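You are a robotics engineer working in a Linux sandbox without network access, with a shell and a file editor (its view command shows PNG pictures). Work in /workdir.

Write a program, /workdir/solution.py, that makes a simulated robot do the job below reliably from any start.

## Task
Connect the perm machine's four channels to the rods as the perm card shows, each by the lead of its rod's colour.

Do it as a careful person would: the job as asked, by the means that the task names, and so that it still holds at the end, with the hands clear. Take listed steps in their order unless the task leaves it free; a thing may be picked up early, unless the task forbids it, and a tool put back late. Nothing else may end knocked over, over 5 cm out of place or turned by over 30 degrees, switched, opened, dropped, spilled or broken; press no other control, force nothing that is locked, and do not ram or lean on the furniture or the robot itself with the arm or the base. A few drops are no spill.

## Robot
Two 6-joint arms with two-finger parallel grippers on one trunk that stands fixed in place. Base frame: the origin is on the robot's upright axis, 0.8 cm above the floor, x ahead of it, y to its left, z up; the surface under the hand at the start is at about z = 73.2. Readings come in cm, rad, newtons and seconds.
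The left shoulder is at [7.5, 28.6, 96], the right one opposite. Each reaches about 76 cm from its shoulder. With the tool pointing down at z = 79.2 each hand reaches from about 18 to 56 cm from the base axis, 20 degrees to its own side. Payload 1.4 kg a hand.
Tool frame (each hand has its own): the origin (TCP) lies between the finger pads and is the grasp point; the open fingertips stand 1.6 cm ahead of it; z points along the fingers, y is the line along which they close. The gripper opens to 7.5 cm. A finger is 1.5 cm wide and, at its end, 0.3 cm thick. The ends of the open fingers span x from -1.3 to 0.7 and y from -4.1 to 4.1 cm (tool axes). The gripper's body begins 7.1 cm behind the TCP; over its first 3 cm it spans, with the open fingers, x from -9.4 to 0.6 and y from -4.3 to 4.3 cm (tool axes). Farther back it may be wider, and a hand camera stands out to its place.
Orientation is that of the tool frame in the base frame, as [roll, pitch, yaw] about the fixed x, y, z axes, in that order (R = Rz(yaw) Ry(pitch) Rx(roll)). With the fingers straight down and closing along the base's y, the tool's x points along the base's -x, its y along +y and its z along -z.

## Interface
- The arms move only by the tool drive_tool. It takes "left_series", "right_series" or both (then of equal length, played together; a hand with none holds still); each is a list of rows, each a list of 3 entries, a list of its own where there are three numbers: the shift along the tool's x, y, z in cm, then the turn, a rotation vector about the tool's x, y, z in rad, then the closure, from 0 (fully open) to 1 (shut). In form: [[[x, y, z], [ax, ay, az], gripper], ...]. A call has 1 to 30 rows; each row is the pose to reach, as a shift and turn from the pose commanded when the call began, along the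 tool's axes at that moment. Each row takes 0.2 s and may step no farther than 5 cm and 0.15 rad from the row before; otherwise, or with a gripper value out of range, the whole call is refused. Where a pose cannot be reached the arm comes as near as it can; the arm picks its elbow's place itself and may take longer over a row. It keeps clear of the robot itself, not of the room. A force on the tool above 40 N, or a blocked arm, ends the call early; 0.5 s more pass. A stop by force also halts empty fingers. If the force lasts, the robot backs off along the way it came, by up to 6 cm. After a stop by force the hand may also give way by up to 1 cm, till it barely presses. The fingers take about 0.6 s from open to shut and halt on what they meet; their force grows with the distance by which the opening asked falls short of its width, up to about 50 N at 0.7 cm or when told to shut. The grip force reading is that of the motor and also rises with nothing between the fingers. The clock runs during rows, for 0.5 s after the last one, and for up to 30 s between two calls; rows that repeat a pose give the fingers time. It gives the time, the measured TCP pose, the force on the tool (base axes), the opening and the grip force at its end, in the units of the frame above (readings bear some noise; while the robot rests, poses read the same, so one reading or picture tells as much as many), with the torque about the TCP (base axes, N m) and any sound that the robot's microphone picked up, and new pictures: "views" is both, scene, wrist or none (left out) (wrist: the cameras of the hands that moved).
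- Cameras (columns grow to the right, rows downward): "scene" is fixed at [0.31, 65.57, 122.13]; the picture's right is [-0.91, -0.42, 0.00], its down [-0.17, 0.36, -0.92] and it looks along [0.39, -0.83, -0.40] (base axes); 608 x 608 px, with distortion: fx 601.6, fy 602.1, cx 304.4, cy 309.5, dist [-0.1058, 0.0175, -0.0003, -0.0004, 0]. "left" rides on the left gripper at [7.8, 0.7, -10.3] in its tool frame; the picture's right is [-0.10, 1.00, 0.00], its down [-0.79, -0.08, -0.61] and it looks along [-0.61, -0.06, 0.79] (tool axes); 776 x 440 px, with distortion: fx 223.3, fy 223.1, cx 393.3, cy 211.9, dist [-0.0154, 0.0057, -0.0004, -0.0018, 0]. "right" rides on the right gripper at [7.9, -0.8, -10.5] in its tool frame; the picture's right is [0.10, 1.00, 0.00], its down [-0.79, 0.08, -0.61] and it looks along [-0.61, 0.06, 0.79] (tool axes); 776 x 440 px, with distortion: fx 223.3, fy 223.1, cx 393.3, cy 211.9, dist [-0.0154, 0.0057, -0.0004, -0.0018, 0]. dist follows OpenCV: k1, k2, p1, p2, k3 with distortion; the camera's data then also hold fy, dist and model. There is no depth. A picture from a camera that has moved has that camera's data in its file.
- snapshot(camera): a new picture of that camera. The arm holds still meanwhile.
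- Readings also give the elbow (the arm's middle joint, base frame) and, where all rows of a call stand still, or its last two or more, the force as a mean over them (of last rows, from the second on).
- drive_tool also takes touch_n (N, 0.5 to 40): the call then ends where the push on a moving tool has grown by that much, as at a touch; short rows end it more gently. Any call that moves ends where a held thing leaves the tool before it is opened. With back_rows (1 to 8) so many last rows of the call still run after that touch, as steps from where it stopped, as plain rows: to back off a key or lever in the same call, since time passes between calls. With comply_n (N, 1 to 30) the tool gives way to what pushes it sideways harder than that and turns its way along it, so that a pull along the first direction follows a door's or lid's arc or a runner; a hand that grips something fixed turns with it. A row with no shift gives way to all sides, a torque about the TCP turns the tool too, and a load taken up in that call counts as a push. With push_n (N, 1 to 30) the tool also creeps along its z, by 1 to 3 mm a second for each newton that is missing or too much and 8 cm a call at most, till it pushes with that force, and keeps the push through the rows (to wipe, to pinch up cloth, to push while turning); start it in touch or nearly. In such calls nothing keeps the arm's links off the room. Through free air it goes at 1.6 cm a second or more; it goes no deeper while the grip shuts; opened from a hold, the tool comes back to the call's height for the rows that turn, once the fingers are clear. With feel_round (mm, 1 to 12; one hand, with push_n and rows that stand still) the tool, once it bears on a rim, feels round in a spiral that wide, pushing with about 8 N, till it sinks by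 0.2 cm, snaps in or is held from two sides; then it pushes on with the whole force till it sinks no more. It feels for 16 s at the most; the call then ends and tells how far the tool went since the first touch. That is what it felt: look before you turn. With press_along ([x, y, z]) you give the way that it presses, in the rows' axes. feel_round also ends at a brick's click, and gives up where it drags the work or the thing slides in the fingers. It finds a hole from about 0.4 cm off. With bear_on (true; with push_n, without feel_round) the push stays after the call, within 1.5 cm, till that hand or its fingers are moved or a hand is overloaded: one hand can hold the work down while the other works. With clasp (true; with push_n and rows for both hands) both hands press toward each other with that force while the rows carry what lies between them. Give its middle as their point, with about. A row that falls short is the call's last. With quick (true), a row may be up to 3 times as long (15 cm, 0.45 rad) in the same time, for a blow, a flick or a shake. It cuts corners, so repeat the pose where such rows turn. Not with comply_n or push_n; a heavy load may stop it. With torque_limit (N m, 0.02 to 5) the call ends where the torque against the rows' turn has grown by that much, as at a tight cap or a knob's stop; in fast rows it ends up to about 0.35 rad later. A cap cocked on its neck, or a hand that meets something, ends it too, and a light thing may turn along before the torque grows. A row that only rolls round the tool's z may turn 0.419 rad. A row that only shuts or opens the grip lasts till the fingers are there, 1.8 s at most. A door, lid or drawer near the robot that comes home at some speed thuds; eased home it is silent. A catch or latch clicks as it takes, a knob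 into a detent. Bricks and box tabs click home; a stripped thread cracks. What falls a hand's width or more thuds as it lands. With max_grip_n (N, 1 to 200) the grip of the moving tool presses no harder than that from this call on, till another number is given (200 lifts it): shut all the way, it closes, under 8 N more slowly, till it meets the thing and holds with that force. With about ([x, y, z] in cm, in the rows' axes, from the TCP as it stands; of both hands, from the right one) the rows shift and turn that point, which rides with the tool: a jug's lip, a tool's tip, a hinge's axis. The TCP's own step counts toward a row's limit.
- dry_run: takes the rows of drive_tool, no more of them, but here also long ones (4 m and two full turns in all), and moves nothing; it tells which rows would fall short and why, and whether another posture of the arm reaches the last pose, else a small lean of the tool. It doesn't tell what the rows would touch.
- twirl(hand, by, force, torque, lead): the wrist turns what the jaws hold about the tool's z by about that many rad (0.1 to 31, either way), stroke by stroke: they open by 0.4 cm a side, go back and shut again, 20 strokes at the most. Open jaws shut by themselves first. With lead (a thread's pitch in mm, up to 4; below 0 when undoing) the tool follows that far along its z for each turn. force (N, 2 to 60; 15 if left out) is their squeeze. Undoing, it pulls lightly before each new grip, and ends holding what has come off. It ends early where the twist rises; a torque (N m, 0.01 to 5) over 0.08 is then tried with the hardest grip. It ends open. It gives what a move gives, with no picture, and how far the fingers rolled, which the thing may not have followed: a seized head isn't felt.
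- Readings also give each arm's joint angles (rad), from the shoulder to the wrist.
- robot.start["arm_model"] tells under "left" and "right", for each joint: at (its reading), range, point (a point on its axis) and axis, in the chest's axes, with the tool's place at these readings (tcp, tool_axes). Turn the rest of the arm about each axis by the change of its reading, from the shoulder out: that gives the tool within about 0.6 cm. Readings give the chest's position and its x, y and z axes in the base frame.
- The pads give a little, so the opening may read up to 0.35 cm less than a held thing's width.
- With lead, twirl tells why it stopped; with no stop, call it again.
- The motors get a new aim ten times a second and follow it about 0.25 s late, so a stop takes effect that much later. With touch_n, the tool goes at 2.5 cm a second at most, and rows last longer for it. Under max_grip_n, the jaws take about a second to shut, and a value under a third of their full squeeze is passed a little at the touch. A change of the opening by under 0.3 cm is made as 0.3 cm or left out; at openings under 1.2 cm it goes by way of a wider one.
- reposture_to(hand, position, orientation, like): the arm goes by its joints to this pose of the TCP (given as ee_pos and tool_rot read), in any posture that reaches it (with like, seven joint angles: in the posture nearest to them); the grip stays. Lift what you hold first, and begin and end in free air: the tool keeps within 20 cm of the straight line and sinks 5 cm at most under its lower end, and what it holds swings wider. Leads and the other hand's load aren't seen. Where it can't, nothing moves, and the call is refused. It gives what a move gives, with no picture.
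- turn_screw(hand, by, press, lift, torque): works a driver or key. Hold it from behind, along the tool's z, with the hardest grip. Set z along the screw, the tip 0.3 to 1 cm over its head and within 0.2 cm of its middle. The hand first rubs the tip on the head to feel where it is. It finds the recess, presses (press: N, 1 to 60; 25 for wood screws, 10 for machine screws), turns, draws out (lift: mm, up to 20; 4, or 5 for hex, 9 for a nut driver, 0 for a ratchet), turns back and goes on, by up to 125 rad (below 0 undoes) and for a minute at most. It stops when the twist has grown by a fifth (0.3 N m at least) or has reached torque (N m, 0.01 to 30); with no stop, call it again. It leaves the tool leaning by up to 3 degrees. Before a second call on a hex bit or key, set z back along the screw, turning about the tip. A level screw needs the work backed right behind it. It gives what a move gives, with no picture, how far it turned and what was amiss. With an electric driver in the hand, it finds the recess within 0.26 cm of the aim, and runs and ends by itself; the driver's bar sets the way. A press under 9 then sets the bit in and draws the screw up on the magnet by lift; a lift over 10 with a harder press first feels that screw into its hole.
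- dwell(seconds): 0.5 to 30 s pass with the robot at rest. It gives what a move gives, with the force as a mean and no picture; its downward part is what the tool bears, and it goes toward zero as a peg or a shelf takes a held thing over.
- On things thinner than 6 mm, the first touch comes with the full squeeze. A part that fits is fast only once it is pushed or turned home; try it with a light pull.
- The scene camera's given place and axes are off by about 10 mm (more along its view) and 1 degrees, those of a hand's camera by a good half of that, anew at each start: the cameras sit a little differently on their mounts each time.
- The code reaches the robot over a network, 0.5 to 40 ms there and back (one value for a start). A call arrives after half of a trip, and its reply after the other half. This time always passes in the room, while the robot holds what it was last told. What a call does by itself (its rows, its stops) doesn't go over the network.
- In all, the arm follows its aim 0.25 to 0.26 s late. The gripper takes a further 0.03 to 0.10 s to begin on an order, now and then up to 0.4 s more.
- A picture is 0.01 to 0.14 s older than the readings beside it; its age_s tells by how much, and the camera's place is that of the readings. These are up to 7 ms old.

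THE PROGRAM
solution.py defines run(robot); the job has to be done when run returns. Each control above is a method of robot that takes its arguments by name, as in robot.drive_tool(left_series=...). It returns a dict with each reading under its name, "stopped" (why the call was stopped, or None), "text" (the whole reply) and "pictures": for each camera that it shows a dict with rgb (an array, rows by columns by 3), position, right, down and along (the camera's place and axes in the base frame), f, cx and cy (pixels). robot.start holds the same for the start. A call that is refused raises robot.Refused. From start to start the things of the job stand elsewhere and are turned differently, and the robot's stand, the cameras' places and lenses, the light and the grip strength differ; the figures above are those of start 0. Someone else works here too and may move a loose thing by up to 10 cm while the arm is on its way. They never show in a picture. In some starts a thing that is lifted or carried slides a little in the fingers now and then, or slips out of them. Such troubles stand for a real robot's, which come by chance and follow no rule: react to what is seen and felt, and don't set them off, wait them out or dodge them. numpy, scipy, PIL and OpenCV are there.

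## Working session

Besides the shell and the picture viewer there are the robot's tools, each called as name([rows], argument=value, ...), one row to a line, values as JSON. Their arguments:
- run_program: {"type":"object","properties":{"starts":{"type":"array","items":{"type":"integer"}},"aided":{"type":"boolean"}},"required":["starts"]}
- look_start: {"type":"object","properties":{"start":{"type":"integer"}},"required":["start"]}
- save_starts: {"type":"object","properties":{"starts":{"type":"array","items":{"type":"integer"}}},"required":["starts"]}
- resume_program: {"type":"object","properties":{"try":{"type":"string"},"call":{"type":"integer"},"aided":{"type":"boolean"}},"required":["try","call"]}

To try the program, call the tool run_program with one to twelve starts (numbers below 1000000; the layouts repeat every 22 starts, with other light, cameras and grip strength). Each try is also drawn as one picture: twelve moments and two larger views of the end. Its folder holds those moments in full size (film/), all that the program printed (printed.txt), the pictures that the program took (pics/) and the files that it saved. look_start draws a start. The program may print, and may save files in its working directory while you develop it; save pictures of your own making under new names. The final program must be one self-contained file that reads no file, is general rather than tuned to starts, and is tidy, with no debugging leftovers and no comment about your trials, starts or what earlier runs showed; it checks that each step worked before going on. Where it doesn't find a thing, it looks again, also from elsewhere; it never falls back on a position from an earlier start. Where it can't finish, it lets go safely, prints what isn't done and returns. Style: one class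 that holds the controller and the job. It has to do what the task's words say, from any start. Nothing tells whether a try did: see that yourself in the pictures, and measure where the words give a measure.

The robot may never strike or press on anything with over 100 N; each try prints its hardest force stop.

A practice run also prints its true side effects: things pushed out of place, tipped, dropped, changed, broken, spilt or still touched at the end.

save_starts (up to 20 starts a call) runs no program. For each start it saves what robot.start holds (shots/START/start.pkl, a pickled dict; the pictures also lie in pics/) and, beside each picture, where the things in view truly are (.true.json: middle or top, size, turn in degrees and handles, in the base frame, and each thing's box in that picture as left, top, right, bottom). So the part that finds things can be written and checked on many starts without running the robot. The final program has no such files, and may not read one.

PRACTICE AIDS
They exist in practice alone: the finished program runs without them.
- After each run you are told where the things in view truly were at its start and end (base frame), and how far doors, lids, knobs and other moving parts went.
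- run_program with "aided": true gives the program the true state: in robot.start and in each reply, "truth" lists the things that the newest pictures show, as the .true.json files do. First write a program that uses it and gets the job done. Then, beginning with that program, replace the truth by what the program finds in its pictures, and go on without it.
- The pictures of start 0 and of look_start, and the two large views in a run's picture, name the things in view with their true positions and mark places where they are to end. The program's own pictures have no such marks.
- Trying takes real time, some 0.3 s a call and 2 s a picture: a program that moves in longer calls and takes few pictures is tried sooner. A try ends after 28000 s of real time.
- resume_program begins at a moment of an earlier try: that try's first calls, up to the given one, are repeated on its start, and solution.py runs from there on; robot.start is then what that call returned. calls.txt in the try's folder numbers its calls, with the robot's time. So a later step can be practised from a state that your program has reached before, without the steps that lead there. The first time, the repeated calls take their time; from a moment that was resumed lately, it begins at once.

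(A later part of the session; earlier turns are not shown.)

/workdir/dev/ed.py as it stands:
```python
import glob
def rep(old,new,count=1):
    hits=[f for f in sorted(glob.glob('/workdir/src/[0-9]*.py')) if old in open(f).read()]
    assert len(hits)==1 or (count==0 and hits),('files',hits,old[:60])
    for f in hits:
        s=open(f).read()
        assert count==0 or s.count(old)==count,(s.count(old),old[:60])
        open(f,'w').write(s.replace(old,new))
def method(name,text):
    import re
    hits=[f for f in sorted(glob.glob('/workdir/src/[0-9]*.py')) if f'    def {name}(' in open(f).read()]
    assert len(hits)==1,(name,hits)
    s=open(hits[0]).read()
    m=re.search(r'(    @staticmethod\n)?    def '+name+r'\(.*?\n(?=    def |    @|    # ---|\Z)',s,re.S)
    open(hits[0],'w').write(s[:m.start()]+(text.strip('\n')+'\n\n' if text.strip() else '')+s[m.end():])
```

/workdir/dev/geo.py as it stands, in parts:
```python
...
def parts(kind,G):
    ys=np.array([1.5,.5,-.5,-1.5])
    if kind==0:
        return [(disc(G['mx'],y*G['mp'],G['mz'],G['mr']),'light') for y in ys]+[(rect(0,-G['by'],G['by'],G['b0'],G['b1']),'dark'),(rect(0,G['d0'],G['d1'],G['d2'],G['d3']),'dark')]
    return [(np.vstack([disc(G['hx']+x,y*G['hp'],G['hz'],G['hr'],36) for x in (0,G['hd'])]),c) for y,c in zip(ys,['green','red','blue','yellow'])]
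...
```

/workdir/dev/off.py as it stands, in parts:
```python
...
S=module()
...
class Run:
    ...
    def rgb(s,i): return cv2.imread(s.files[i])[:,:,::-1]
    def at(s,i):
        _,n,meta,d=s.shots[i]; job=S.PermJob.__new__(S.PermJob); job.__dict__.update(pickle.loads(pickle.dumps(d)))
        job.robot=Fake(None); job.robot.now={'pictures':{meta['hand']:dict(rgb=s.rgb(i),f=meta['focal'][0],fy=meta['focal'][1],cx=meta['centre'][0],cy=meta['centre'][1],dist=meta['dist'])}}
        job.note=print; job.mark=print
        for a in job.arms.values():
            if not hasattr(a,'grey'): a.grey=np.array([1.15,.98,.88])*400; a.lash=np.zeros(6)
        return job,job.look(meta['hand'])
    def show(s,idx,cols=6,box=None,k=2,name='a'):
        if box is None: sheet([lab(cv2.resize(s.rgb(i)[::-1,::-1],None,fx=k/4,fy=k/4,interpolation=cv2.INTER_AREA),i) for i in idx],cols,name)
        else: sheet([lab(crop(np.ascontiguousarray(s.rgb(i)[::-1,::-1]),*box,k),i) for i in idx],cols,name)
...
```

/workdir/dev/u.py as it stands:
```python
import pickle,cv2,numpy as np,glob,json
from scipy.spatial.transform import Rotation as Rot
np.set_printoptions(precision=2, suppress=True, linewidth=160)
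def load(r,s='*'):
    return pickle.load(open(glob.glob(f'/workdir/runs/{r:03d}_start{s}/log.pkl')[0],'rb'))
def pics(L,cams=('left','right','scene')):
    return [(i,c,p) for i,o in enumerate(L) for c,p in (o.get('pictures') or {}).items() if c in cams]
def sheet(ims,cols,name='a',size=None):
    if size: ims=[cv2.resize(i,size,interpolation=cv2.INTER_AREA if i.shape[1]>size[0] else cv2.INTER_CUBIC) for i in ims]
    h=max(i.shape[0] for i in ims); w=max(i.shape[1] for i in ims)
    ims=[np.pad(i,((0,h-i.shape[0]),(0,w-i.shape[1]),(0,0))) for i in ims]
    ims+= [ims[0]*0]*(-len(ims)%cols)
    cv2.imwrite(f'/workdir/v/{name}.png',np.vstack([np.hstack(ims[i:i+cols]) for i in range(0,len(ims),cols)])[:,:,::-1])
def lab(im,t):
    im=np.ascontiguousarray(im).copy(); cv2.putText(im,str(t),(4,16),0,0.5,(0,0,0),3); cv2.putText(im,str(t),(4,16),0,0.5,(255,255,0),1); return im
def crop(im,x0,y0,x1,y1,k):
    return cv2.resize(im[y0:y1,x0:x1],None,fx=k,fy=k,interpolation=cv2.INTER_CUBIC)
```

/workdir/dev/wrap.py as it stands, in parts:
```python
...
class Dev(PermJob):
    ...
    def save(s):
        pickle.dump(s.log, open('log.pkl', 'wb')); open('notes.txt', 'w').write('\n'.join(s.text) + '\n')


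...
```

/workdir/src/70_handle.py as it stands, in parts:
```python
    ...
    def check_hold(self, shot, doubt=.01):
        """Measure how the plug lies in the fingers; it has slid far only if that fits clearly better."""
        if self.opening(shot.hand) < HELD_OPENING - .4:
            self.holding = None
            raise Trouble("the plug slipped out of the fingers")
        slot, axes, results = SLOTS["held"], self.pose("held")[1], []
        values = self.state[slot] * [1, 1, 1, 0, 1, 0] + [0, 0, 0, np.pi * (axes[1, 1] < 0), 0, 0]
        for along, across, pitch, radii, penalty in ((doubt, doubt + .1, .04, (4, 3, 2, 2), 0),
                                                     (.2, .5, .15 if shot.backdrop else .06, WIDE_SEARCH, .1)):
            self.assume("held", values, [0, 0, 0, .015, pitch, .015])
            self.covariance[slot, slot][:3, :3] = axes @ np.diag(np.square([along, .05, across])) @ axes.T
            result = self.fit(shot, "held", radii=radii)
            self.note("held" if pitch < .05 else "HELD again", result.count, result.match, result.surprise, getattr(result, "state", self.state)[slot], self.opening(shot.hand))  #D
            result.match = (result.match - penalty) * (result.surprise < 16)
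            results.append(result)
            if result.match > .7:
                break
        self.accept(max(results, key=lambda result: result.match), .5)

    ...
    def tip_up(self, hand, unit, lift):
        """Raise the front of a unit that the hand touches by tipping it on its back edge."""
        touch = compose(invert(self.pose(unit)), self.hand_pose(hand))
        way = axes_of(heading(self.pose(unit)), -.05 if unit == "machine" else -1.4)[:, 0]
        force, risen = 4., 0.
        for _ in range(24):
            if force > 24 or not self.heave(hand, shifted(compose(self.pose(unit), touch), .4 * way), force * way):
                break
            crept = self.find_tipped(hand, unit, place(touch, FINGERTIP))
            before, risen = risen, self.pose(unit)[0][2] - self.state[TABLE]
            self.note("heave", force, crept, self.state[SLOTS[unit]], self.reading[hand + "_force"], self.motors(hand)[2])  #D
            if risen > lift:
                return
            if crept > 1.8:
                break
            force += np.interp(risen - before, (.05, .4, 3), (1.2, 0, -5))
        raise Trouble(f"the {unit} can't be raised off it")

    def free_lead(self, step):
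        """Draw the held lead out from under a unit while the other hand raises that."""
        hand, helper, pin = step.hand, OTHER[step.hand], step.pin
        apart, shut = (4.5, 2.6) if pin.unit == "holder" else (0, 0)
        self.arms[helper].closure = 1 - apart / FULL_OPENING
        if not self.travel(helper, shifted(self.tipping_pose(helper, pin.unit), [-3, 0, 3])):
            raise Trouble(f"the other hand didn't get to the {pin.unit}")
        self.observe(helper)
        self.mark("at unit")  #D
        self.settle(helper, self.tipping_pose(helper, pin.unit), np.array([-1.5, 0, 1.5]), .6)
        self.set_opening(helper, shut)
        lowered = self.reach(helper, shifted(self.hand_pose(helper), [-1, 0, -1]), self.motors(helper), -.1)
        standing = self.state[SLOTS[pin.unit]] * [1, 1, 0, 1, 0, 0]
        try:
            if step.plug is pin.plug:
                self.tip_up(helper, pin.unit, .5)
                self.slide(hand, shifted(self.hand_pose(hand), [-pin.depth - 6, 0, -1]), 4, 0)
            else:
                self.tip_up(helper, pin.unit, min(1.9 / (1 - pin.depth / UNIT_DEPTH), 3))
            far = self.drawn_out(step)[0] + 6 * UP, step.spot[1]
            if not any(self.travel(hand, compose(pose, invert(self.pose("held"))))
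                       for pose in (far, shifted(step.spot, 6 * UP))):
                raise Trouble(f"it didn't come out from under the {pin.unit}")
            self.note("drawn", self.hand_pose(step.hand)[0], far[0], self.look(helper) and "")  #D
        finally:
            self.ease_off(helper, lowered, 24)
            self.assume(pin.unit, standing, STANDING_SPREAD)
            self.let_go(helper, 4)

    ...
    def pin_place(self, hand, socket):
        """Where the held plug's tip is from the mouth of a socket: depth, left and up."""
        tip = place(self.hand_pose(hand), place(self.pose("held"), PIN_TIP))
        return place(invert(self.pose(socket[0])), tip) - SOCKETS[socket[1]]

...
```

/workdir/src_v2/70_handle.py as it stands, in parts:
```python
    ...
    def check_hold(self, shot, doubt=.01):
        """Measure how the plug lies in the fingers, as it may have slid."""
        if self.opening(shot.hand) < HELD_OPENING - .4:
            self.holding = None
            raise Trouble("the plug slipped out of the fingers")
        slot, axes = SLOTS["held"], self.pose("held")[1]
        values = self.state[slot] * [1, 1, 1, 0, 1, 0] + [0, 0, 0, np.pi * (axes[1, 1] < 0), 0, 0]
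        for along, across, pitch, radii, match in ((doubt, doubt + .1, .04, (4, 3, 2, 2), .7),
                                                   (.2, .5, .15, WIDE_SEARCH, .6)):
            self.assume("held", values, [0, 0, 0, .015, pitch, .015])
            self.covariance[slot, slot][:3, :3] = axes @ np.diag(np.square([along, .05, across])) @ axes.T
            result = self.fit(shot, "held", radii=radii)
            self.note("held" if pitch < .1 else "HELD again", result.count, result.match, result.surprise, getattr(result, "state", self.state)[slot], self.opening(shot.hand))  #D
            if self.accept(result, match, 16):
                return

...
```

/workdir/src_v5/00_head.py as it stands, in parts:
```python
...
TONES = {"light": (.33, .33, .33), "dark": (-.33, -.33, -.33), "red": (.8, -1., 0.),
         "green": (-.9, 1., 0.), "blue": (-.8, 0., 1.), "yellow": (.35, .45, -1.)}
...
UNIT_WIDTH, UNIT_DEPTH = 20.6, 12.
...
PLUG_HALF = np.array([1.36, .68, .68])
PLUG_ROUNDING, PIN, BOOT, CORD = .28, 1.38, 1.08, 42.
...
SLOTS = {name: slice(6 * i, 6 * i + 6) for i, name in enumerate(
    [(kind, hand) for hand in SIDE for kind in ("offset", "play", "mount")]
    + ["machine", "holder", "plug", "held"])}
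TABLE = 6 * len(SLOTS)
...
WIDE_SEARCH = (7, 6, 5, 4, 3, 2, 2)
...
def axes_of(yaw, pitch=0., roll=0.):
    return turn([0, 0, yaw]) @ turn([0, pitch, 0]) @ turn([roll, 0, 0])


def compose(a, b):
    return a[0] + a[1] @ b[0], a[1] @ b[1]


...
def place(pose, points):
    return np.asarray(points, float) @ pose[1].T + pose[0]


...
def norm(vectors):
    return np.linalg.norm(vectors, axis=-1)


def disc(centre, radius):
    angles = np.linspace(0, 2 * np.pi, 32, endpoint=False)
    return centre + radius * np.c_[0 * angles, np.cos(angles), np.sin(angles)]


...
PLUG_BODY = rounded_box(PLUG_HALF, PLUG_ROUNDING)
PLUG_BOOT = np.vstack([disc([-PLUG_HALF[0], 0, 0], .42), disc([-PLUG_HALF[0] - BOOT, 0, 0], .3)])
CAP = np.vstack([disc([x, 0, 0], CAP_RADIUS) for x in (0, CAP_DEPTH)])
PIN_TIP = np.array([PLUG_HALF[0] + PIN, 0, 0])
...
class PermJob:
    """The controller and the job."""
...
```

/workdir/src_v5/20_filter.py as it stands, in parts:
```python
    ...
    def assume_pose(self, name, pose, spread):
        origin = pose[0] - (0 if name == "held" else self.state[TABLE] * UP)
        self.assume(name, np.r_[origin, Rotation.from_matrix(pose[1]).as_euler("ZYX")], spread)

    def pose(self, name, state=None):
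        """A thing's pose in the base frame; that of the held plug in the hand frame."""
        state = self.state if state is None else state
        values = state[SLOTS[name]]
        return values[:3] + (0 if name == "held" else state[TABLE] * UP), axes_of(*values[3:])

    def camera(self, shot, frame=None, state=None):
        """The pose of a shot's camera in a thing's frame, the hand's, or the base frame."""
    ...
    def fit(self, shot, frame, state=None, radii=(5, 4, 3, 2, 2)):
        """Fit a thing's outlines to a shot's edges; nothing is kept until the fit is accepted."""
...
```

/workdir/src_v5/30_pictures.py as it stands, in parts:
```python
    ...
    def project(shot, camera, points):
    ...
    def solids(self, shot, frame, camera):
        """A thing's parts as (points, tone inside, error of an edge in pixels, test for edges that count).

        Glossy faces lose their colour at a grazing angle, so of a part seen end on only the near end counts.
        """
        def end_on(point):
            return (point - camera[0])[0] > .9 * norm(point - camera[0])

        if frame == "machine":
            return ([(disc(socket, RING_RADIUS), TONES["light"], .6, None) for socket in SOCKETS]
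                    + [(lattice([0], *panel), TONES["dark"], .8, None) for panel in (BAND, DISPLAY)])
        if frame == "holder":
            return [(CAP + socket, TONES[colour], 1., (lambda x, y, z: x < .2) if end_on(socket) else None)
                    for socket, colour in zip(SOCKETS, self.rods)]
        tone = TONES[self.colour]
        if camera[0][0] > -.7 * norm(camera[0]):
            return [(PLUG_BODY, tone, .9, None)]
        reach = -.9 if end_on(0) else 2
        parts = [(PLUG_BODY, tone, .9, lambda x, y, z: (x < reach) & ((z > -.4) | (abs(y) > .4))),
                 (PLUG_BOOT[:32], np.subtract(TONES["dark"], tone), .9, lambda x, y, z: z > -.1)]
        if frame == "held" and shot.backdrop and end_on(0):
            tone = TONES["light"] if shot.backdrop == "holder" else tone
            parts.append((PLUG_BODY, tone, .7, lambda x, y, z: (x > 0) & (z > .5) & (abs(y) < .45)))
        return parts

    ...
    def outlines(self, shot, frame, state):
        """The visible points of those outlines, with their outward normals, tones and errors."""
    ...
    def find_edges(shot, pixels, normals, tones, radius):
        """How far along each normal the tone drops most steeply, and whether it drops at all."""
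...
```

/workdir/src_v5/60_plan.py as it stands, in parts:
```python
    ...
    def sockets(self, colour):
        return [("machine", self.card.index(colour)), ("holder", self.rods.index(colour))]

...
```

```bash
cd /workdir; awk '/^\[c55[0-9]/{f=1} f' runs/032_start329/notes.txt | grep -v "depth (\|pursue\|finger place\|MARK\|] press" | awk '!/^\[c(7[2-9][0-9]|80[0-9]) /' | cut -c1-150 | head -120; cd dev; cat > t33.py <<'E'
from off import *
r=Run(32,329)
r.show([128,176,177,178,182,184,210,217,224,231,267,274,281,289,296,314],4,(260,120,520,400),1)
E
python t33.py
```

```text
[c550 p180 1124s] held 36 0.97 0.01 [ 0.24  0.01 -1.63  0.    0.77 -0.  ] 1.31
[c550 p180 1124s] gauge [ 1.32 -0.    0.05] unit [52.7  -3.36 -0.27] [-7.56  1.28 -1.02] F [-14.6, 4.7, -4.9]
[c557 p181 1136s] scan 1 b(34.8,-30.4,-97) y(39.1,-36.5,-106) g(43.7,20.2,84) ['machine', 'holder']
[c557 p181 1136s] STEP ('green', 'right', (45, False, 0, 0)) ('machine', 1) 1.94 [43.71 20.19 73.71] None
[c559 p182 1143s] hover [-0.2  -0.46  0.26] -3.29
[c561 p183 1145s] plug 28 0.89 0.41 [43.48 19.74  0.96  1.4  -0.02 -0.52]
[c562 p183 1148s] settle [ 0.12 -0.07  0.26]
[c564 p183 1151s] settle [-0.11  0.12 -0.2 ]
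[c566 p183 1154s] settle [ 0.15 -0.04  0.12]
[c570 p183 1159s] width 1.33 55.00
[c572 p184 1162s] held 29 0.62 1.00 [-0.22  0.02 -1.42 -0.    0.79  0.  ] 1.33
[c572 p184 1162s] HELD again 29 1.00 1.01 [-0.05  0.03 -1.4  -0.    0.77  0.  ] 1.33
[c575 p185 1169s] held 29 1.00 0.36 [-0.08  0.01 -1.43  0.    0.79  0.  ] 1.31
[c575 p185 1169s] line up [-4.04  0.1   2.23]
[c577 p186 1172s] held 36 0.86 0.80 [-0.04  0.01 -1.39 -0.    0.76  0.  ] 1.31
[c577 p186 1172s] line up [-2.19  0.11 -0.17]
[c579 p187 1174s] held 36 0.81 0.03 [-0.04  0.   -1.4  -0.    0.76  0.  ] 1.31
[c579 p187 1174s] line up [-0.57 -0.07 -0.07]
[c582 p188 1179s] held 36 0.81 0.02 [-0.05  0.01 -1.4  -0.    0.76  0.  ] 1.31
[c582 p188 1179s] gauge [-0.   -0.01 -0.24] unit [52.91 -2.58 -0.03] [-7.22  0.66 -0.12] F [-0.2, 5.9, -0.9]
[c585 p189 1186s] held 36 0.81 0.03 [-0.05  0.   -1.41 -0.    0.77  0.  ] 1.30
[c585 p189 1186s] gauge [-0.01 -0.1  -0.29] unit [52.93 -2.84  0.04] [-7.4   0.73 -0.41] F [-4.8, 4.6, -2.3]
[c588 p190 1192s] held 36 0.81 0.03 [-0.06  0.01 -1.41 -0.    0.77  0.  ] 1.30
[c588 p190 1192s] gauge [-0.01 -0.19 -0.32] unit [52.9  -2.9  -0.04] [-7.34  0.75 -0.52] F [-4.1, 5.7, -1.6]
[c592 p191 1198s] held 36 0.81 0.01 [-0.06  0.01 -1.41 -0.    0.77  0.  ] 1.30
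[c592 p191 1198s] line up [-1.97 -0.46 -0.49]
[c594 p192 1200s] held 36 0.81 0.02 [-0.05  0.01 -1.41 -0.    0.77  0.  ] 1.30
[c594 p192 1200s] line up [-1.71  0.16  0.29]
[c596 p193 1202s] held 35 0.83 0.27 [-0.08  0.01 -1.43 -0.    0.79  0.  ] 1.30
[c596 p193 1202s] line up [-0.42 -0.04  0.24]
[c599 p194 1206s] held 35 0.83 0.19 [-0.1   0.01 -1.45 -0.    0.8   0.  ] 1.30
[c599 p194 1206s] gauge [-0.03  0.05 -0.11] unit [52.97 -2.64  0.02] [-7.31  0.68 -0.12] F [0.2, 5.8, -1.4]
[c602 p195 1213s] held 36 0.81 0.16 [-0.11  0.01 -1.46 -0.    0.82  0.  ] 1.30
[c602 p195 1213s] gauge [-0.05 -0.04 -0.15] unit [52.96 -2.8   0.06] [-7.36  0.63 -0.31] F [-3.9, 5.2, -1.7]
[c605 p196 1219s] held 36 0.81 0.10 [-0.12  0.01 -1.47 -0.    0.83  0.  ] 1.30
[c605 p196 1219s] gauge [-0.05 -0.16 -0.12] unit [52.86 -2.88 -0.08] [-7.25  0.89 -0.46] F [-4.7, 4.7, -1.3]
[c609 p197 1225s] held 36 0.86 0.10 [-0.12  0.01 -1.47 -0.    0.84  0.  ] 1.30
[c609 p197 1225s] line up [-2.08 -0.45 -0.36]
[c611 p198 1227s] held 36 0.81 0.02 [-0.12  0.01 -1.47 -0.    0.84  0.  ] 1.30
[c611 p198 1227s] line up [-0.35  0.31  0.23]
[c613 p199 1229s] held 36 0.81 0.09 [-0.11  0.01 -1.46 -0.    0.83  0.  ] 1.30
[c613 p199 1229s] line up [-2.06 -0.19 -0.63]
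[c615 p200 1232s] held 36 0.81 0.03 [-0.11  0.01 -1.46 -0.    0.83  0.  ] 1.30
[c615 p200 1232s] line up [-0.71 -0.17 -0.23]
[c618 p201 1237s] held 36 0.81 0.08 [-0.12  0.01 -1.47 -0.    0.83  0.  ] 1.30
[c618 p201 1237s] gauge [-0.06 -0.02 -0.22] unit [52.93 -2.61 -0.  ] [-7.25  0.64 -0.13] F [2.0, 6.3, -2.5]
[c621 p202 1243s] held 36 0.81 0.04 [-0.13  0.01 -1.48 -0.    0.84  0.  ] 1.30
[c621 p202 1243s] gauge [-0.06 -0.11 -0.15] unit [52.98 -2.83  0.05] [-7.42  0.67 -0.3 ] F [-4.6, 6.0, -1.2]
[c624 p203 1250s] held 36 0.81 0.03 [-0.14  0.01 -1.49  0.    0.85  0.  ] 1.30
[c624 p203 1250s] gauge [-0.06 -0.3  -0.  ] unit [52.91 -2.88 -0.04] [-7.39  0.75 -0.37] F [-4.5, 5.7, -1.6]
[c627 p203 1255s] TROUBLE the plug didn't go home
[c643 p209 1292s] scan 4 b(34.8,-30.3,-97) y(39.1,-36.5,-107) g(46.1,10.9,-77) ['machine', 'holder']
[c643 p209 1292s] STEP ('green', 'left', (45, False, 0, 0)) ('machine', 1) 0.77 [46.05 10.9  73.7 ] None
[c646 p210 1301s] TROUBLE the plug isn't where it was
[c662 p216 1338s] scan 4 y(39.1,-36.5,-107) b(34.8,-30.3,-97) g(46.1,10.9,-76) ['machine', 'holder']
[c662 p216 1338s] STEP ('green', 'left', (45, False, 0, 0)) ('machine', 1) 2.12 [46.05 10.85 73.71] None
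[c665 p217 1348s] TROUBLE the plug isn't where it was
[c681 p223 1384s] scan 4 y(39.1,-36.5,-107) b(34.8,-30.3,-97) g(46.1,10.9,-76) ['machine', 'holder']
[c681 p223 1384s] STEP ('green', 'left', (35, False, 0, 0)) ('machine', 1) 2.97 [46.07 10.94 73.71] (array([39.95,  9.11, 73.72]), -80)
[c684 p224 1394s] TROUBLE the plug isn't where it was
[c700 p230 1431s] scan 4 b(34.8,-30.3,-97) y(39.1,-36.5,-107) g(46.1,10.9,-75) ['machine', 'holder']
[c700 p230 1431s] STEP ('green', 'left', (20, False, 0, 0)) ('machine', 1) 3.13 [46.07 10.94 73.71] (array([39.95,  9.1 , 73.73]), -80)
[c703 p231 1441s] hover [-0.64 -1.1   0.17] 26.40
[c703 p231 1441s] TROUBLE the plug can't be taken as it lies
[c718 p237 1476s] scan 4 b(34.8,-30.3,-97) y(39.1,-36.5,-107) g(46.1,10.9,-74) ['machine', 'holder']
[c718 p237 1476s] STEP ('blue', 'right', (0, False, 0, 0)) ('holder', 2) 3.20 [ 34.77 -30.29  73.76] (array([ 37.94, -26.89,  73.73]), -60)
[c814 p266 1643s] scan 1 g(45.9,11.0,-72) ['machine', 'holder']
[c814 p266 1643s] STEP ('green', 'left', (0, False, 0, 0)) ('machine', 1) 3.64 [45.9  11.03 73.72] (array([39.93,  9.08, 73.73]), -80)
[c817 p267 1654s] hover [-0.45 -1.14 -0.03] 28.68
[c817 p267 1654s] TROUBLE the plug can't be taken as it lies
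[c832 p273 1688s] scan 4 g(46.0,10.9,-75) ['machine', 'holder']
[c832 p273 1688s] STEP ('green', 'left', (45, False, 0, 0)) ('machine', 1) 3.92 [46.04 10.89 73.71] None
[c835 p274 1698s] TROUBLE the plug isn't where it was
[c851 p280 1734s] scan 4 g(46.0,10.9,-76) ['machine', 'holder']
[c851 p280 1734s] STEP ('green', 'right', (35, True, 0, 0)) ('machine', 1) 4.02 [46.03 10.87 73.71] (array([39.91,  9.09, 73.72]), -80)
[c854 p281 1742s] hover [-0.95  1.3   0.36] 23.74
[c854 p281 1742s] TROUBLE the plug can't be taken as it lies
[c869 p287 1772s] scan 4 g(45.6,10.9,-65) ['machine', 'holder']
[c869 p287 1772s] STEP ('green', 'right', (0, True, 20, 0)) ('machine', 1) 4.34 [45.62 10.95 73.77] (array([39.91,  9.09, 73.72]), -40)
[c872 p288 1782s] hover [-0.16 -0.33  0.09] 11.03
[c874 p289 1784s] plug 63 0.79 9.29 [45.51 10.51  1.08 -0.94  0.09 -0.32]
[c875 p289 1787s] settle [ 0.15 -0.19  0.37]
[c877 p289 1790s] settle [ 0.11  0.35 -0.4 ]
[c879 p289 1793s] settle [ 0.11 -0.13 -0.13]
[c883 p289 1798s] width 1.86 43.00
[c883 p289 1798s] TROUBLE the fingers didn't shut on the plug alone
[c898 p295 1829s] scan 4 g(45.9,10.9,-77) ['machine', 'holder']
[c898 p295 1829s] STEP ('green', 'right', (20, True, 20, 0)) ('machine', 1) 4.63 [45.92 10.85 73.71] (array([39.9 ,  9.09, 73.72]), -80)
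[c901 p296 1838s] hover [-0.69 -0.48  0.43] 22.54
[c901 p296 1838s] TROUBLE the plug can't be taken as it lies
[c915 p302 1867s] scan 4 g(45.9,10.9,-77) ['machine', 'holder']
[c915 p302 1867s] STEP ('green', 'left', (20, False, 20, 0)) ('machine', 1) 4.96 [45.91 10.87 73.71] (array([39.9 ,  9.1 , 73.72]), -80)
[c918 p303 1876s] hover [-0.48 -0.99  0.18] 26.32
[c920 p304 1880s] hover [ 0.18  0.13 -0.19] -4.08
[c922 p305 1883s] hover [-0.11 -0.02  0.25] 1.54
[c922 p305 1883s] TROUBLE the plug can't be taken as it lies
[c937 p311 1917s] scan 4 g(45.9,10.8,-78) ['machine', 'holder']
[c937 p311 1917s] STEP ('green', 'left', (35, False, 20, 0)) ('machine', 1) 5.14 [45.91 10.83 73.71] (array([39.89,  9.09, 73.72]), -80)
[c940 p312 1926s] hover [-0.51 -1.03  0.21] 25.95
[c942 p313 1930s] hover [0.1  0.2  0.03] -1.47
[c944 p314 1932s] plug 53 0.98 1.64 [45.45 10.04  0.95 -0.93  0.32 -0.25]
[c945 p314 1935s] settle [0.17 0.18 0.06]
[c949 p314 1939s] width 1.81 55.30
[c949 p314 1939s] TROUBLE the fingers didn't shut on the plug alone
```

View /workdir/v/a.png

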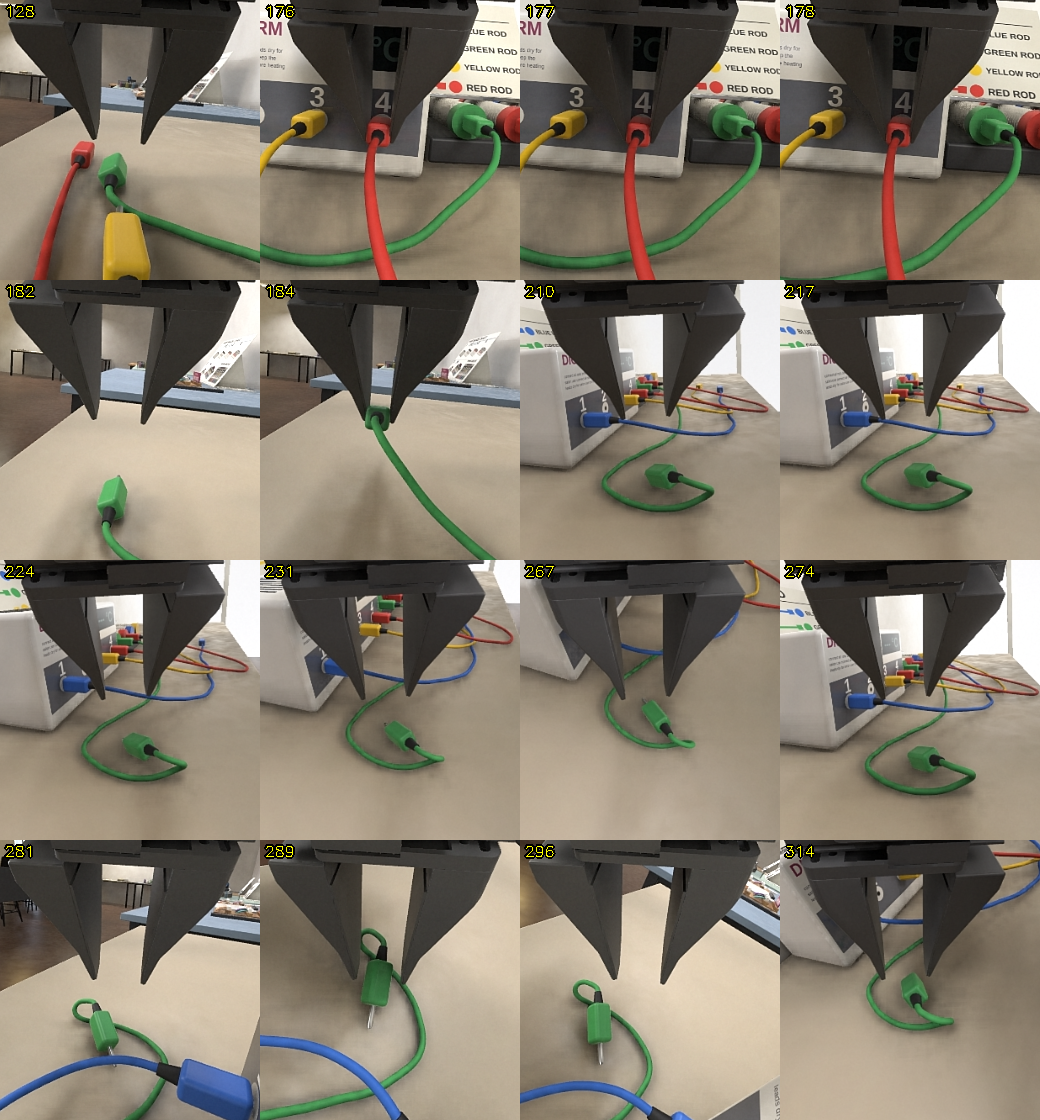

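```bash
cd /workdir/dev; cat > t33.py <<'E'
from off import *
r=Run(32,329)
ims=[]
for i,c in ((175,'m'),(176,'m'),(185,None),(186,'m'),(187,'m'),(190,'m'),(193,'m'),(196,'m')):
    job,shot=r.at(i); shot.backdrop='machine' if c else None
    P,n,t,_=job.outlines(shot,'held',job.state); uv=job.project(shot,job.camera(shot,'held'),P)
    tip=job.project(shot,job.camera(shot,'held'),S.PIN_TIP[None])
    x0,y0=(uv.mean(0)-[28,34]).astype(int); k=5
    im=crop(np.clip(shot.rgb*1.3,0,255).astype(np.uint8),x0,y0,x0+56,y0+76,k)
    for u in uv: cv2.circle(im,tuple(((u-[x0,y0]+.5)*k).astype(int)),1,(255,0,255),-1)
    cv2.circle(im,tuple(((tip[0]-[x0,y0]+.5)*k).astype(int)),2,(255,255,0),-1)
    ims.append(lab(np.ascontiguousarray(im[::-1,::-1]),i))
sheet(ims,4,'a')
E
python t33.py
```

```text
(no output)
```

View /workdir/v/a.png

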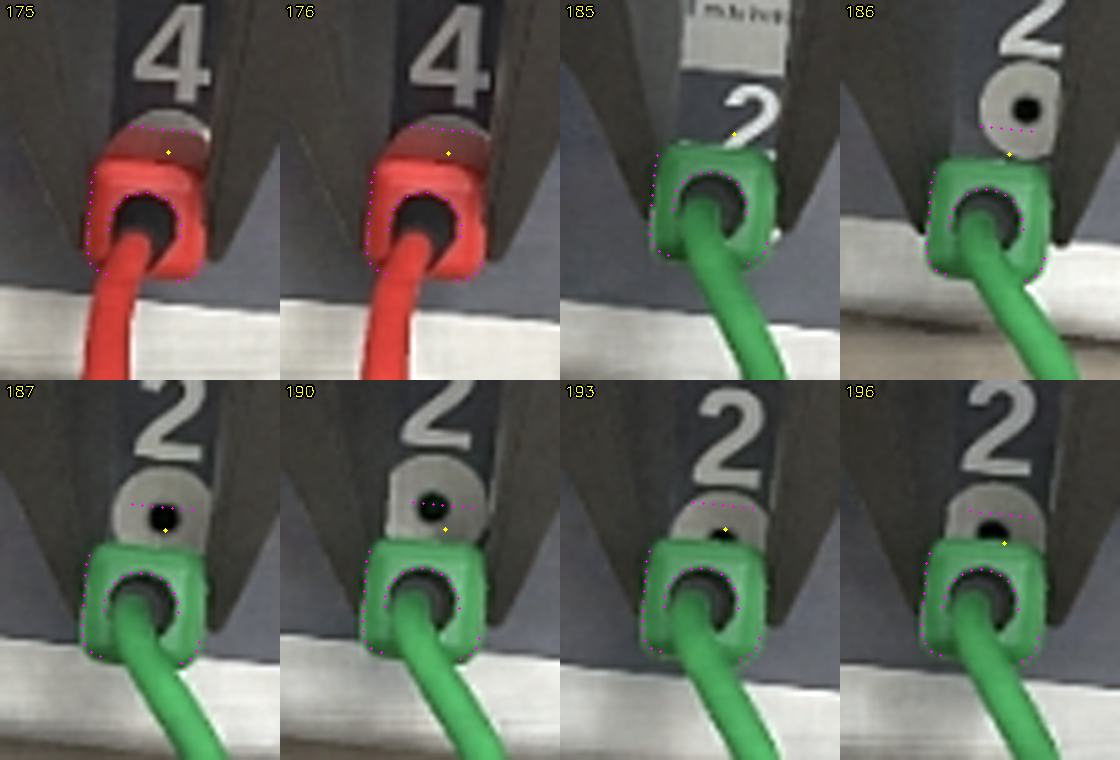

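```bash
cd /workdir; python - <<'E'
import glob,re
for d in sorted(glob.glob('/workdir/runs/0[23]*')):
    try: t=open(d+'/notes.txt').read()
    except: continue
    for part in t.split('MARK at unit')[1:]:
        part=part.split('MARK step')[0]
        rows=re.findall(r'heave (\S+) (\S+) \[(.*?)\]',part)
        if not rows: continue
        v=[(float(a),float(b),[float(x) for x in c.split()]) for a,b,c in rows]
        print(d[-13:],'y%.0f'%v[0][2][1],' '.join(f'{a:.0f}:{c[2]:.1f}/{c[4]*12:.1f}' for a,b,c in v[:1]+v[-5:]),'crept',v[-1][1],re.findall('TROUBLE (.*)',part))
E
cd dev; cat > t33.py <<'E'
from off import *
r=Run(32,329)
r.show([34,41,42,43,71,82,83,86,88],3,None,2)
E
python t33.py
```

```text
s/021_start21 y15 4:0.0/0.5 8:0.1/0.6 10:0.0/0.6 11:0.1/0.6 13:0.1/0.6 14:0.6/1.1 crept 0.06 []
s/022_start21 y15 4:0.1/0.6 8:0.1/0.7 9:0.1/0.7 11:0.1/0.7 12:0.1/0.8 13:0.9/1.7 crept 0.43 []
s/023_start13 y-29 4:0.1/0.2 7:1.2/1.8 7:1.6/2.3 7:2.0/2.5 7:2.3/2.9 7:2.9/3.6 crept 0.01 []
s/023_start21 y15 4:0.2/0.6 10:0.2/0.7 11:0.1/0.7 12:0.1/0.7 13:0.4/1.1 14:0.9/1.6 crept 1.36 []
s/026_start79 y-29 4:0.2/0.5 6:1.2/1.8 7:1.6/2.2 7:2.0/2.6 7:2.4/3.5 7:2.9/3.7 crept 0.08 []
/027_start101 y-29 4:0.1/0.4 6:0.4/0.8 7:0.7/1.2 7:1.2/2.3 7:2.0/3.0 6:2.6/3.6 crept 0.09 []
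/027_start109 y1 4:0.2/0.6 9:0.4/0.6 10:0.4/0.7 12:0.3/0.7 13:0.2/0.7 14:0.7/1.2 crept -0.15 ["the plug didn't get to its place"]
/027_start131 y15 4:0.1/0.5 9:0.1/0.6 11:-0.1/0.7 12:0.0/0.8 13:0.3/1.1 13:0.6/1.4 crept 1.65 []
/031_start131 y15 4:0.1/0.6 8:0.1/0.7 10:0.1/0.7 11:0.2/0.7 12:0.1/0.7 13:0.5/1.2 crept 0.63 []
/032_start321 y-29 4:0.1/0.4 6:0.4/0.8 7:0.5/1.1 7:1.0/2.3 7:2.0/3.2 6:2.6/3.7 crept 0.1 []
/032_start329 y1 4:0.3/0.5 5:0.5/0.5 6:0.4/0.5 7:0.4/0.5 9:0.4/0.6 10:0.5/0.7 crept -0.56 []
/032_start329 y-2 4:0.2/0.5 11:0.1/0.6 12:0.1/0.6 13:0.1/0.6 14:0.2/0.7 15:1.4/2.2 crept 0.93 ['the machine got away from the fingers']
```

View /workdir/v/a.png

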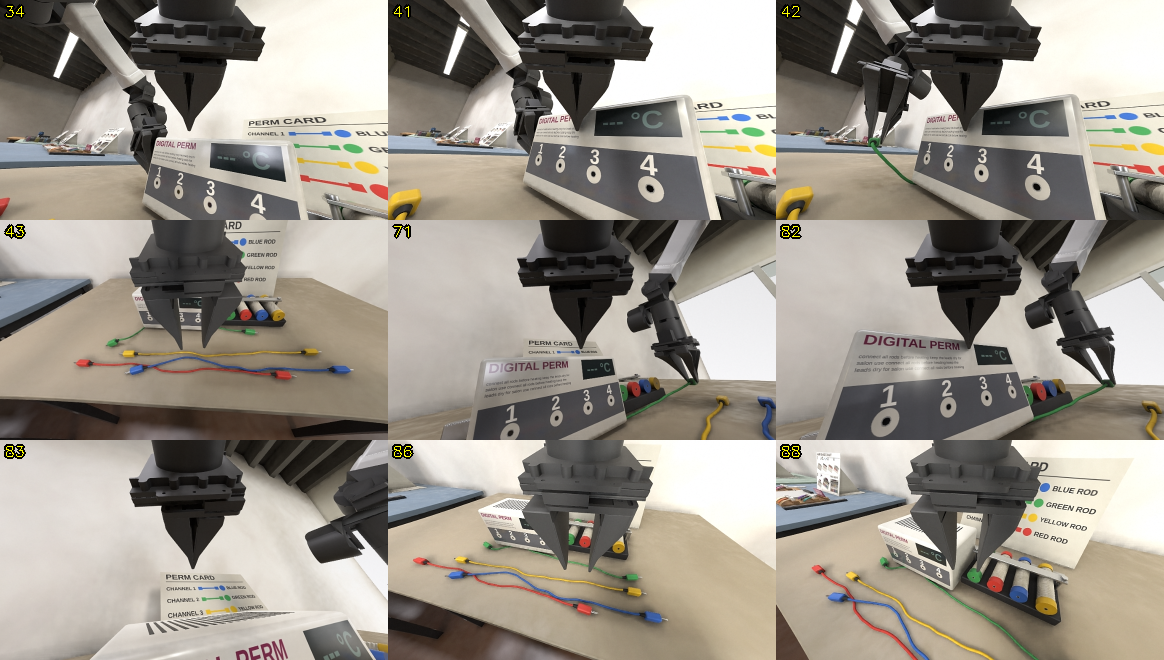

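```bash
cd /workdir/dev; python - <<'E'
from ed import *
rep('''        force, risen = 4., 0.
''','''        force, risen, heights = 4., 0., []
''')
rep('''            before, risen = risen, self.pose(unit)[0][2] - self.state[TABLE]
''','''            front, back = place(self.pose(unit), [(0, 0, 0), (UNIT_DEPTH, 0, 0)])[:, 2]
            heights.append(front - (back + self.state[TABLE]) / 2)
            before, risen = risen, heights[-1] - heights[0]
''')
rep("self.tip_up(helper, pin.unit, .5)","self.tip_up(helper, pin.unit, .42)")
rep("min(1.9 / (1 - pin.depth","min(2.1 / (1 - pin.depth")
E
cat > t34.py <<'E'
from off import *
import re
np.set_printoptions(precision=2,suppress=True,linewidth=200)
data=[]
for d in sorted(glob.glob('/workdir/runs/032_*')+glob.glob('/workdir/runs/027_*')):
    R=Run(int(d.split('/')[-1][:3]),d.split('start')[1]); t=open(d+'/notes.txt').read()
    for step in t.split('] STEP')[1:]:
        idx=[int(x) for x in re.findall(r'p(\d+) \d+s\] held',step)]
        if 'line up' not in step: continue
        ok='snap' in step and step.count('MARK lined up')==1
        seq=[]
        for i in idx[:7]:
            job,shot=R.at(i); job.note=None; job.robot=None; job.mark=None; job.attempts=[]
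            seq.append((i,job.__dict__,{k:v for k,v in vars(shot).items() if k not in('smooth','masks','rgb')},np.float16(shot.rgb[110:250,330:460])))
        data.append((d[-12:],ok,seq))
pickle.dump(data,open('/tmp/held.pkl','wb')); print(len(data),sum(not d[1] for d in data),[(d[0],d[2][0][0]) for d in data if not d[1]])
E
time python t34.py
```

```text
176 5 [('027_start101', 120), ('027_start109', 87), ('/027_start72', 67), ('032_start318', 65), ('032_start329', 184)]
real	0m47.520s
user	0m41.627s
sys	0m5.093s
```

```bash
cd /workdir/dev; cat > hd.py <<'E'
from off import *
import copy
np.set_printoptions(precision=2,suppress=True,linewidth=200)
DATA=pickle.load(open('/tmp/held.pkl','rb'))
def get(e):
    i,d,m,c=e; job=S.PermJob.__new__(S.PermJob); job.__dict__.update(d); job.state=job.state.copy(); job.covariance=job.covariance.copy()
    job.note=job.mark=lambda *a:None
    shot=types.SimpleNamespace(**m); shot.rgb=np.zeros((440,776,3),np.float32); shot.rgb[110:250,330:460]=c
    shot.smooth=cv2.GaussianBlur(shot.rgb,(0,0),1.2)
    return job,shot
def backdrop(job,shot):
    for s in job.sockets(job.colour):
        tip=job.pin_place(shot.hand,s)
        if tip[0]>-2.8 and S.norm(tip[1:])<1: return s[0]
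def pic(job,shot,label,extra=None,k=4):
    P,n,t,_=job.outlines(shot,'held',job.state); cam=job.camera(shot,'held'); uv=job.project(shot,cam,P)
    x0,y0=(job.project(shot,cam,np.array([-1.36,0,0]))-[20,20]).astype(int)
    im=crop(np.clip(shot.rgb*1.3,0,255).astype(np.uint8),x0,y0,x0+40,y0+46,k)
    for pts,c in ((uv,(255,0,255)),(job.project(shot,cam,extra) if extra is not None else [],(255,255,255))):
        for u in pts: cv2.circle(im,tuple(((u-[x0,y0]+.5)*k).astype(int)),0,c,-1)
    return lab(np.ascontiguousarray(im[::-1,::-1]),label)
E
cat > t35.py <<'E'
from hd import *
ims=[]
for n,(name,ok,seq) in enumerate(DATA):
    if n%9 and ok: continue
    job,shot=get(seq[3]); shot.backdrop=backdrop(job,shot); job.check_hold(shot)
    ims.append(pic(job,shot,f'{n} {"" if ok else "X"} {job.state[S.SLOTS["held"]][4]:.2f}',S.disc([-2.44,0,0],.22)[::3]))
sheet(ims,7,'a')
E
python t35.py
```

```text
(no output)
```

View /workdir/v/a.png

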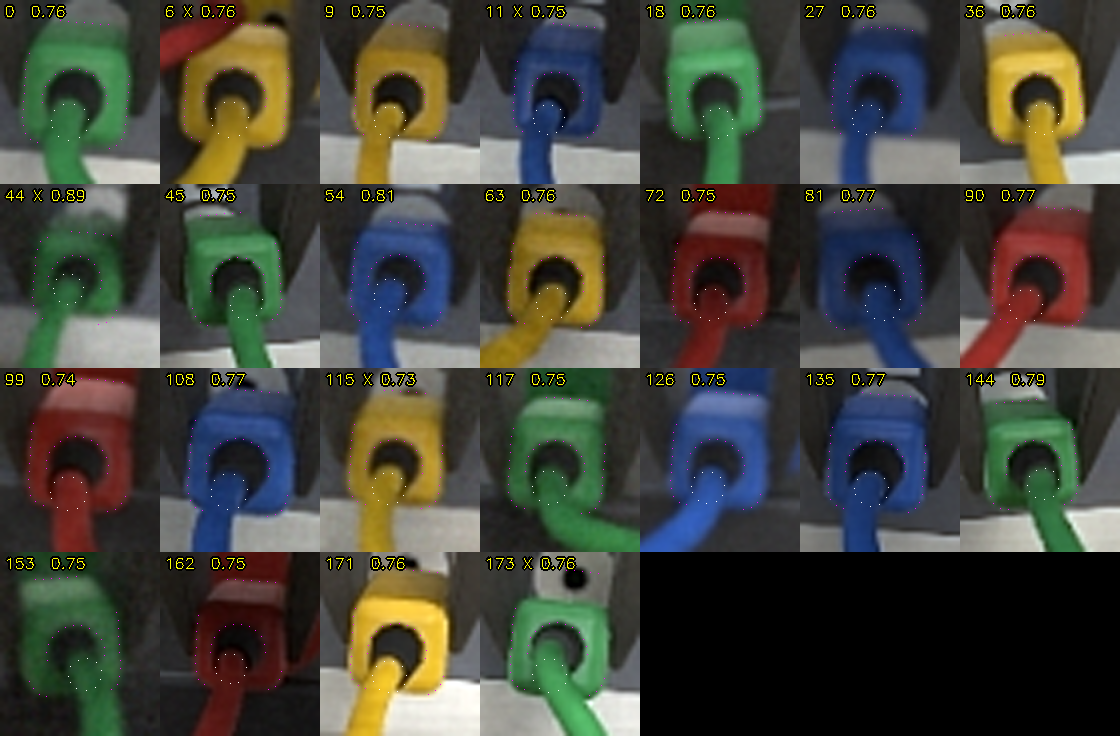

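```bash
cd /workdir/dev; cat > t36.py <<'E'
from hd import *
out=[]
for n,(name,ok,seq) in enumerate(DATA):
  row=[]
  for k in (0,1,3,4):
    job,shot=get(seq[k]); shot.backdrop=backdrop(job,shot); job.check_hold(shot,.15 if k==0 else .01)
    cam=job.camera(shot,'held'); a=np.linspace(.25,.75,7)*np.pi
    c=np.array([-2.44,0,0]); P=c+.22*np.c_[0*a,np.cos(a),np.sin(a)]
    uv=job.project(shot,cam,P); N=uv-job.project(shot,cam,c); N/=S.norm(N)[:,None]
    tone=np.subtract(S.TONES[job.colour],S.TONES['dark'])
    o,f=job.find_edges(shot,uv,N,np.tile(tone,(7,1)),5)
    row.append(np.median(o[f]) if f.any() else np.nan)
  out.append(row)
  if not ok or np.nanmax(abs(np.array(row)-.3))>1.3: print(n,name,ok,job.colour,np.array(row),job.state[S.SLOTS['held']][4].round(2))
out=np.array(out); print(np.nanmedian(out,0),np.nanstd(out,0),np.nanpercentile(out,[2,16,84,98],axis=0))
E
python t36.py
```

```text
6 027_start101 False yellow [1.   1.18 1.   0.9 ] 0.76
11 027_start109 False blue [0.26 0.47 0.6  0.92] 0.74
44 /027_start72 False green [ 1.32  0.94 -1.14 -2.  ] 0.9
46 /027_start72 True red [-1.19  1.02  1.42  1.28] 0.74
47 /027_start72 True green [-1.25  0.09  1.11  1.47] 0.8
49 /027_start72 True yellow [0.39 1.19 1.66 1.53] 0.73
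94 032_start312 True yellow [1.13 1.77 0.8  0.9 ] 0.82
97 032_start314 True green [-1.27  1.04  0.93  0.81] 0.75
102 032_start314 True blue [1.3  1.32 1.69 1.78] 0.71
103 032_start314 True green [ 0.62  1.03  0.06 -1.12] 0.85
109 032_start315 True yellow [0.91 2.27 0.38 0.  ] 0.86
115 032_start318 False yellow [0.78 1.28 1.25 1.73] 0.72
150 032_start325 True red [1.7  1.54 1.42 0.85] 0.76
152 032_start326 True yellow [1.78 1.56 1.61 1.1 ] 0.76
154 032_start326 True red [1.11 1.41 1.68 2.15] 0.73
157 032_start326 True blue [0.89 1.07 2.13 1.65] 0.73
173 032_start329 False green [2.68 2.95 1.51 1.45] 0.76
[0.72 0.94 0.8  0.7 ] [0.47 0.42 0.38 0.47] [[-0.65 -0.12 -0.02 -0.26]
 [ 0.41  0.61  0.5   0.36]
 [ 1.05  1.27  1.11  1.1 ]
 [ 1.51  1.57  1.63  1.59]]
```

```bash
cd /workdir/dev; cat > t37.py <<'E'
from hd import *
import sys
out=[];H=S.SLOTS['held']
for n,(name,ok,seq) in enumerate(DATA):
  held=None;row=[]
  for k,e in enumerate(seq[:6]):
    job,shot=get(e); shot.backdrop=backdrop(job,shot); log=[]; job.note=lambda *a:log.append(a)
    if held is not None: job.state[H]=held
    job.check_hold(shot,.15 if k==0 else .01); held=job.state[H].copy()
    tip=S.place(job.pose('held'),S.PIN_TIP)
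    row.append((held[4],(tip[0]+tip[2])*.707,log[0][2],len(log)))
  out.append(row)
out=np.array(out); np.save(f'/tmp/{sys.argv[1]}.npy',out)
print('pitch sd',out[:,:,0].std(0).round(3),'tip vs last',(out[:,:,1]-out[:,-1:,1]).mean(0),(out[:,:,1]-out[:,-1:,1]).std(0),'match',out[:,:,2].mean(0),'wide',(out[:,:,3]>1).mean(0))
old=np.load('/tmp/old.npy')
for n,(name,ok,seq) in enumerate(DATA):
    if not ok or abs(out[n,3,1]-old[n,3,1])>.12: print(n,name,ok,old[n,:,0],out[n,:,0],(out[n,3,1]-old[n,3,1]).round(2))
E
python t37.py old | head -1; python - <<'E'
from ed import *
rep('''        if frame == "held" and shot.backdrop and end_on(0):
            tone = TONES["light"] if shot.backdrop == "holder" else tone
            parts.append((PLUG_BODY, tone, .7, lambda x, y, z: (x > 0) & (z > .5) & (abs(y) < .45)))
''','''        if frame == "held" and end_on(0):
            parts.append((CORD_START, np.subtract(tone, TONES["dark"]), .9, lambda x, y, z: z > .12))
            if shot.backdrop:
                tone = TONES["light"] if shot.backdrop == "holder" else tone
                parts.append((PLUG_BODY, tone, .7, lambda x, y, z: (x > 0) & (z > .5) & (abs(y) < .45)))
''')
rep('''CAP = np.vstack(''','''CORD_START = disc([-PLUG_HALF[0] - BOOT, 0, 0], .255)
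CAP = np.vstack(''')
rep('''((doubt, doubt + .1, .04, (4, 3, 2, 2), 0),
                                                     (.2, .5, .15 if shot.backdrop else .06, WIDE_SEARCH, .1)):''','''((doubt, doubt + .1, .04 + doubt / 5, (4, 3, 2, 2), 0),
                                                     (.2, .5, .12, WIDE_SEARCH, .1)):''')
rep('"held" if pitch < .05','"held" if pitch < .1')
E
python t37.py new
```

```text
pitch sd [0.02 0.02 0.02 0.03 0.03 0.03] tip vs last [0.03 0.04 0.01 0.   0.   0.  ] [0.1  0.1  0.06 0.04 0.03 0.  ] match [0.88 0.88 0.94 0.97 0.96 0.96] wide [0.07 0.03 0.01 0.   0.   0.  ]
pitch sd [0.02 0.02 0.02 0.03 0.03 0.03] tip vs last [ 0.05  0.03  0.01 -0.    0.    0.  ] [0.09 0.08 0.03 0.03 0.03 0.  ] match [0.9  0.89 0.94 0.96 0.95 0.95] wide [0.04 0.02 0.   0.   0.   0.  ]
6 027_start101 False [0.76 0.76 0.76 0.76 0.76 0.76] [0.76 0.76 0.76 0.76 0.76 0.76] -0.01
11 027_start109 False [0.75 0.75 0.75 0.75 0.74 0.75] [0.73 0.73 0.75 0.75 0.75 0.75] 0.01
44 /027_start72 False [0.76 0.76 0.74 0.77 0.72 0.74] [0.78 0.78 0.76 0.77 0.73 0.74] -0.02
102 032_start314 True [0.75 0.76 0.75 0.72 0.71 0.74] [0.76 0.77 0.75 0.77 0.77 0.75] -0.19
115 032_start318 False [0.74 0.72 0.72 0.73 0.72 0.72] [0.74 0.74 0.74 0.74 0.74 0.75] -0.04
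173 032_start329 False [0.77 0.78 0.76 0.76 0.76 0.77] [0.75 0.77 0.76 0.77 0.77 0.78] -0.03
```

```bash
cd /workdir/dev; cat > t38.py <<'E'
from hd import *
H=S.SLOTS['held']; ims=[]
for n,k in ((173,0),(173,3),(171,3)):
  for dp in (0,-.1,-.2,-.3,.15):
    job,shot=get(DATA[n][2][k]); shot.backdrop=backdrop(job,shot)
    p=job.pose('held'); R=S.axes_of(0,-dp); piv=np.array([-1.36,0,0])
    p=S.compose(p,(piv-R@piv,R)); job.assume_pose('held',p,[0,0,0,.015,.06,.015]); job.covariance[H,H][:3,:3]=p[1]@np.diag(np.square([.15,.05,.25]))@p[1].T
    r=job.fit(shot,'held',radii=(4,3,2,2)); job.state=r.state
    ims.append(pic(job,shot,f'{-dp} {r.state[H][4]:.2f} {r.match:.2f}',k=5)); print(n,k,dp,r.count,r.match,r.state[H])
sheet(ims,5,'a')
E
python t38.py
```

```text
173 0 0 35 0.6 [-0.22  0.02 -1.45 -0.    0.75  0.  ]
173 0 -0.1 35 0.4857142857142857 [-0.31  0.03 -1.56 -0.    0.87 -0.  ]
173 0 -0.2 37 0.5945945945945946 [-0.38  0.03 -1.64 -0.    0.93 -0.  ]
173 0 -0.3 46 0.3695652173913043 [-0.55  0.03 -1.75 -0.    1.06 -0.  ]
173 0 0.15 35 0.5142857142857142 [-0.15  0.02 -1.32 -0.    0.61  0.  ]
173 3 0 41 0.7804878048780488 [-0.05  0.   -1.41 -0.    0.77  0.  ]
173 3 -0.1 43 0.7674418604651163 [-0.18  0.01 -1.58 -0.    0.91  0.  ]
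173 3 -0.2 44 0.8863636363636364 [-0.25  0.02 -1.62 -0.    0.97  0.  ]
173 3 -0.3 44 0.8863636363636364 [-0.26  0.02 -1.62 -0.    0.97  0.  ]
173 3 0.15 42 0.7142857142857143 [-0.   -0.   -1.28  0.    0.68  0.  ]
171 3 0 42 0.9285714285714286 [-0.07  0.01 -1.81 -0.    0.76  0.  ]
171 3 -0.1 41 0.8292682926829268 [-0.08  0.01 -1.81 -0.    0.77  0.  ]
171 3 -0.2 42 0.7619047619047619 [-0.28  0.02 -1.99 -0.    0.95  0.  ]
171 3 -0.3 42 0.7619047619047619 [-0.27  0.01 -1.99 -0.    0.96  0.  ]
171 3 0.15 42 0.8809523809523809 [-0.05  0.01 -1.72 -0.    0.7   0.  ]
```

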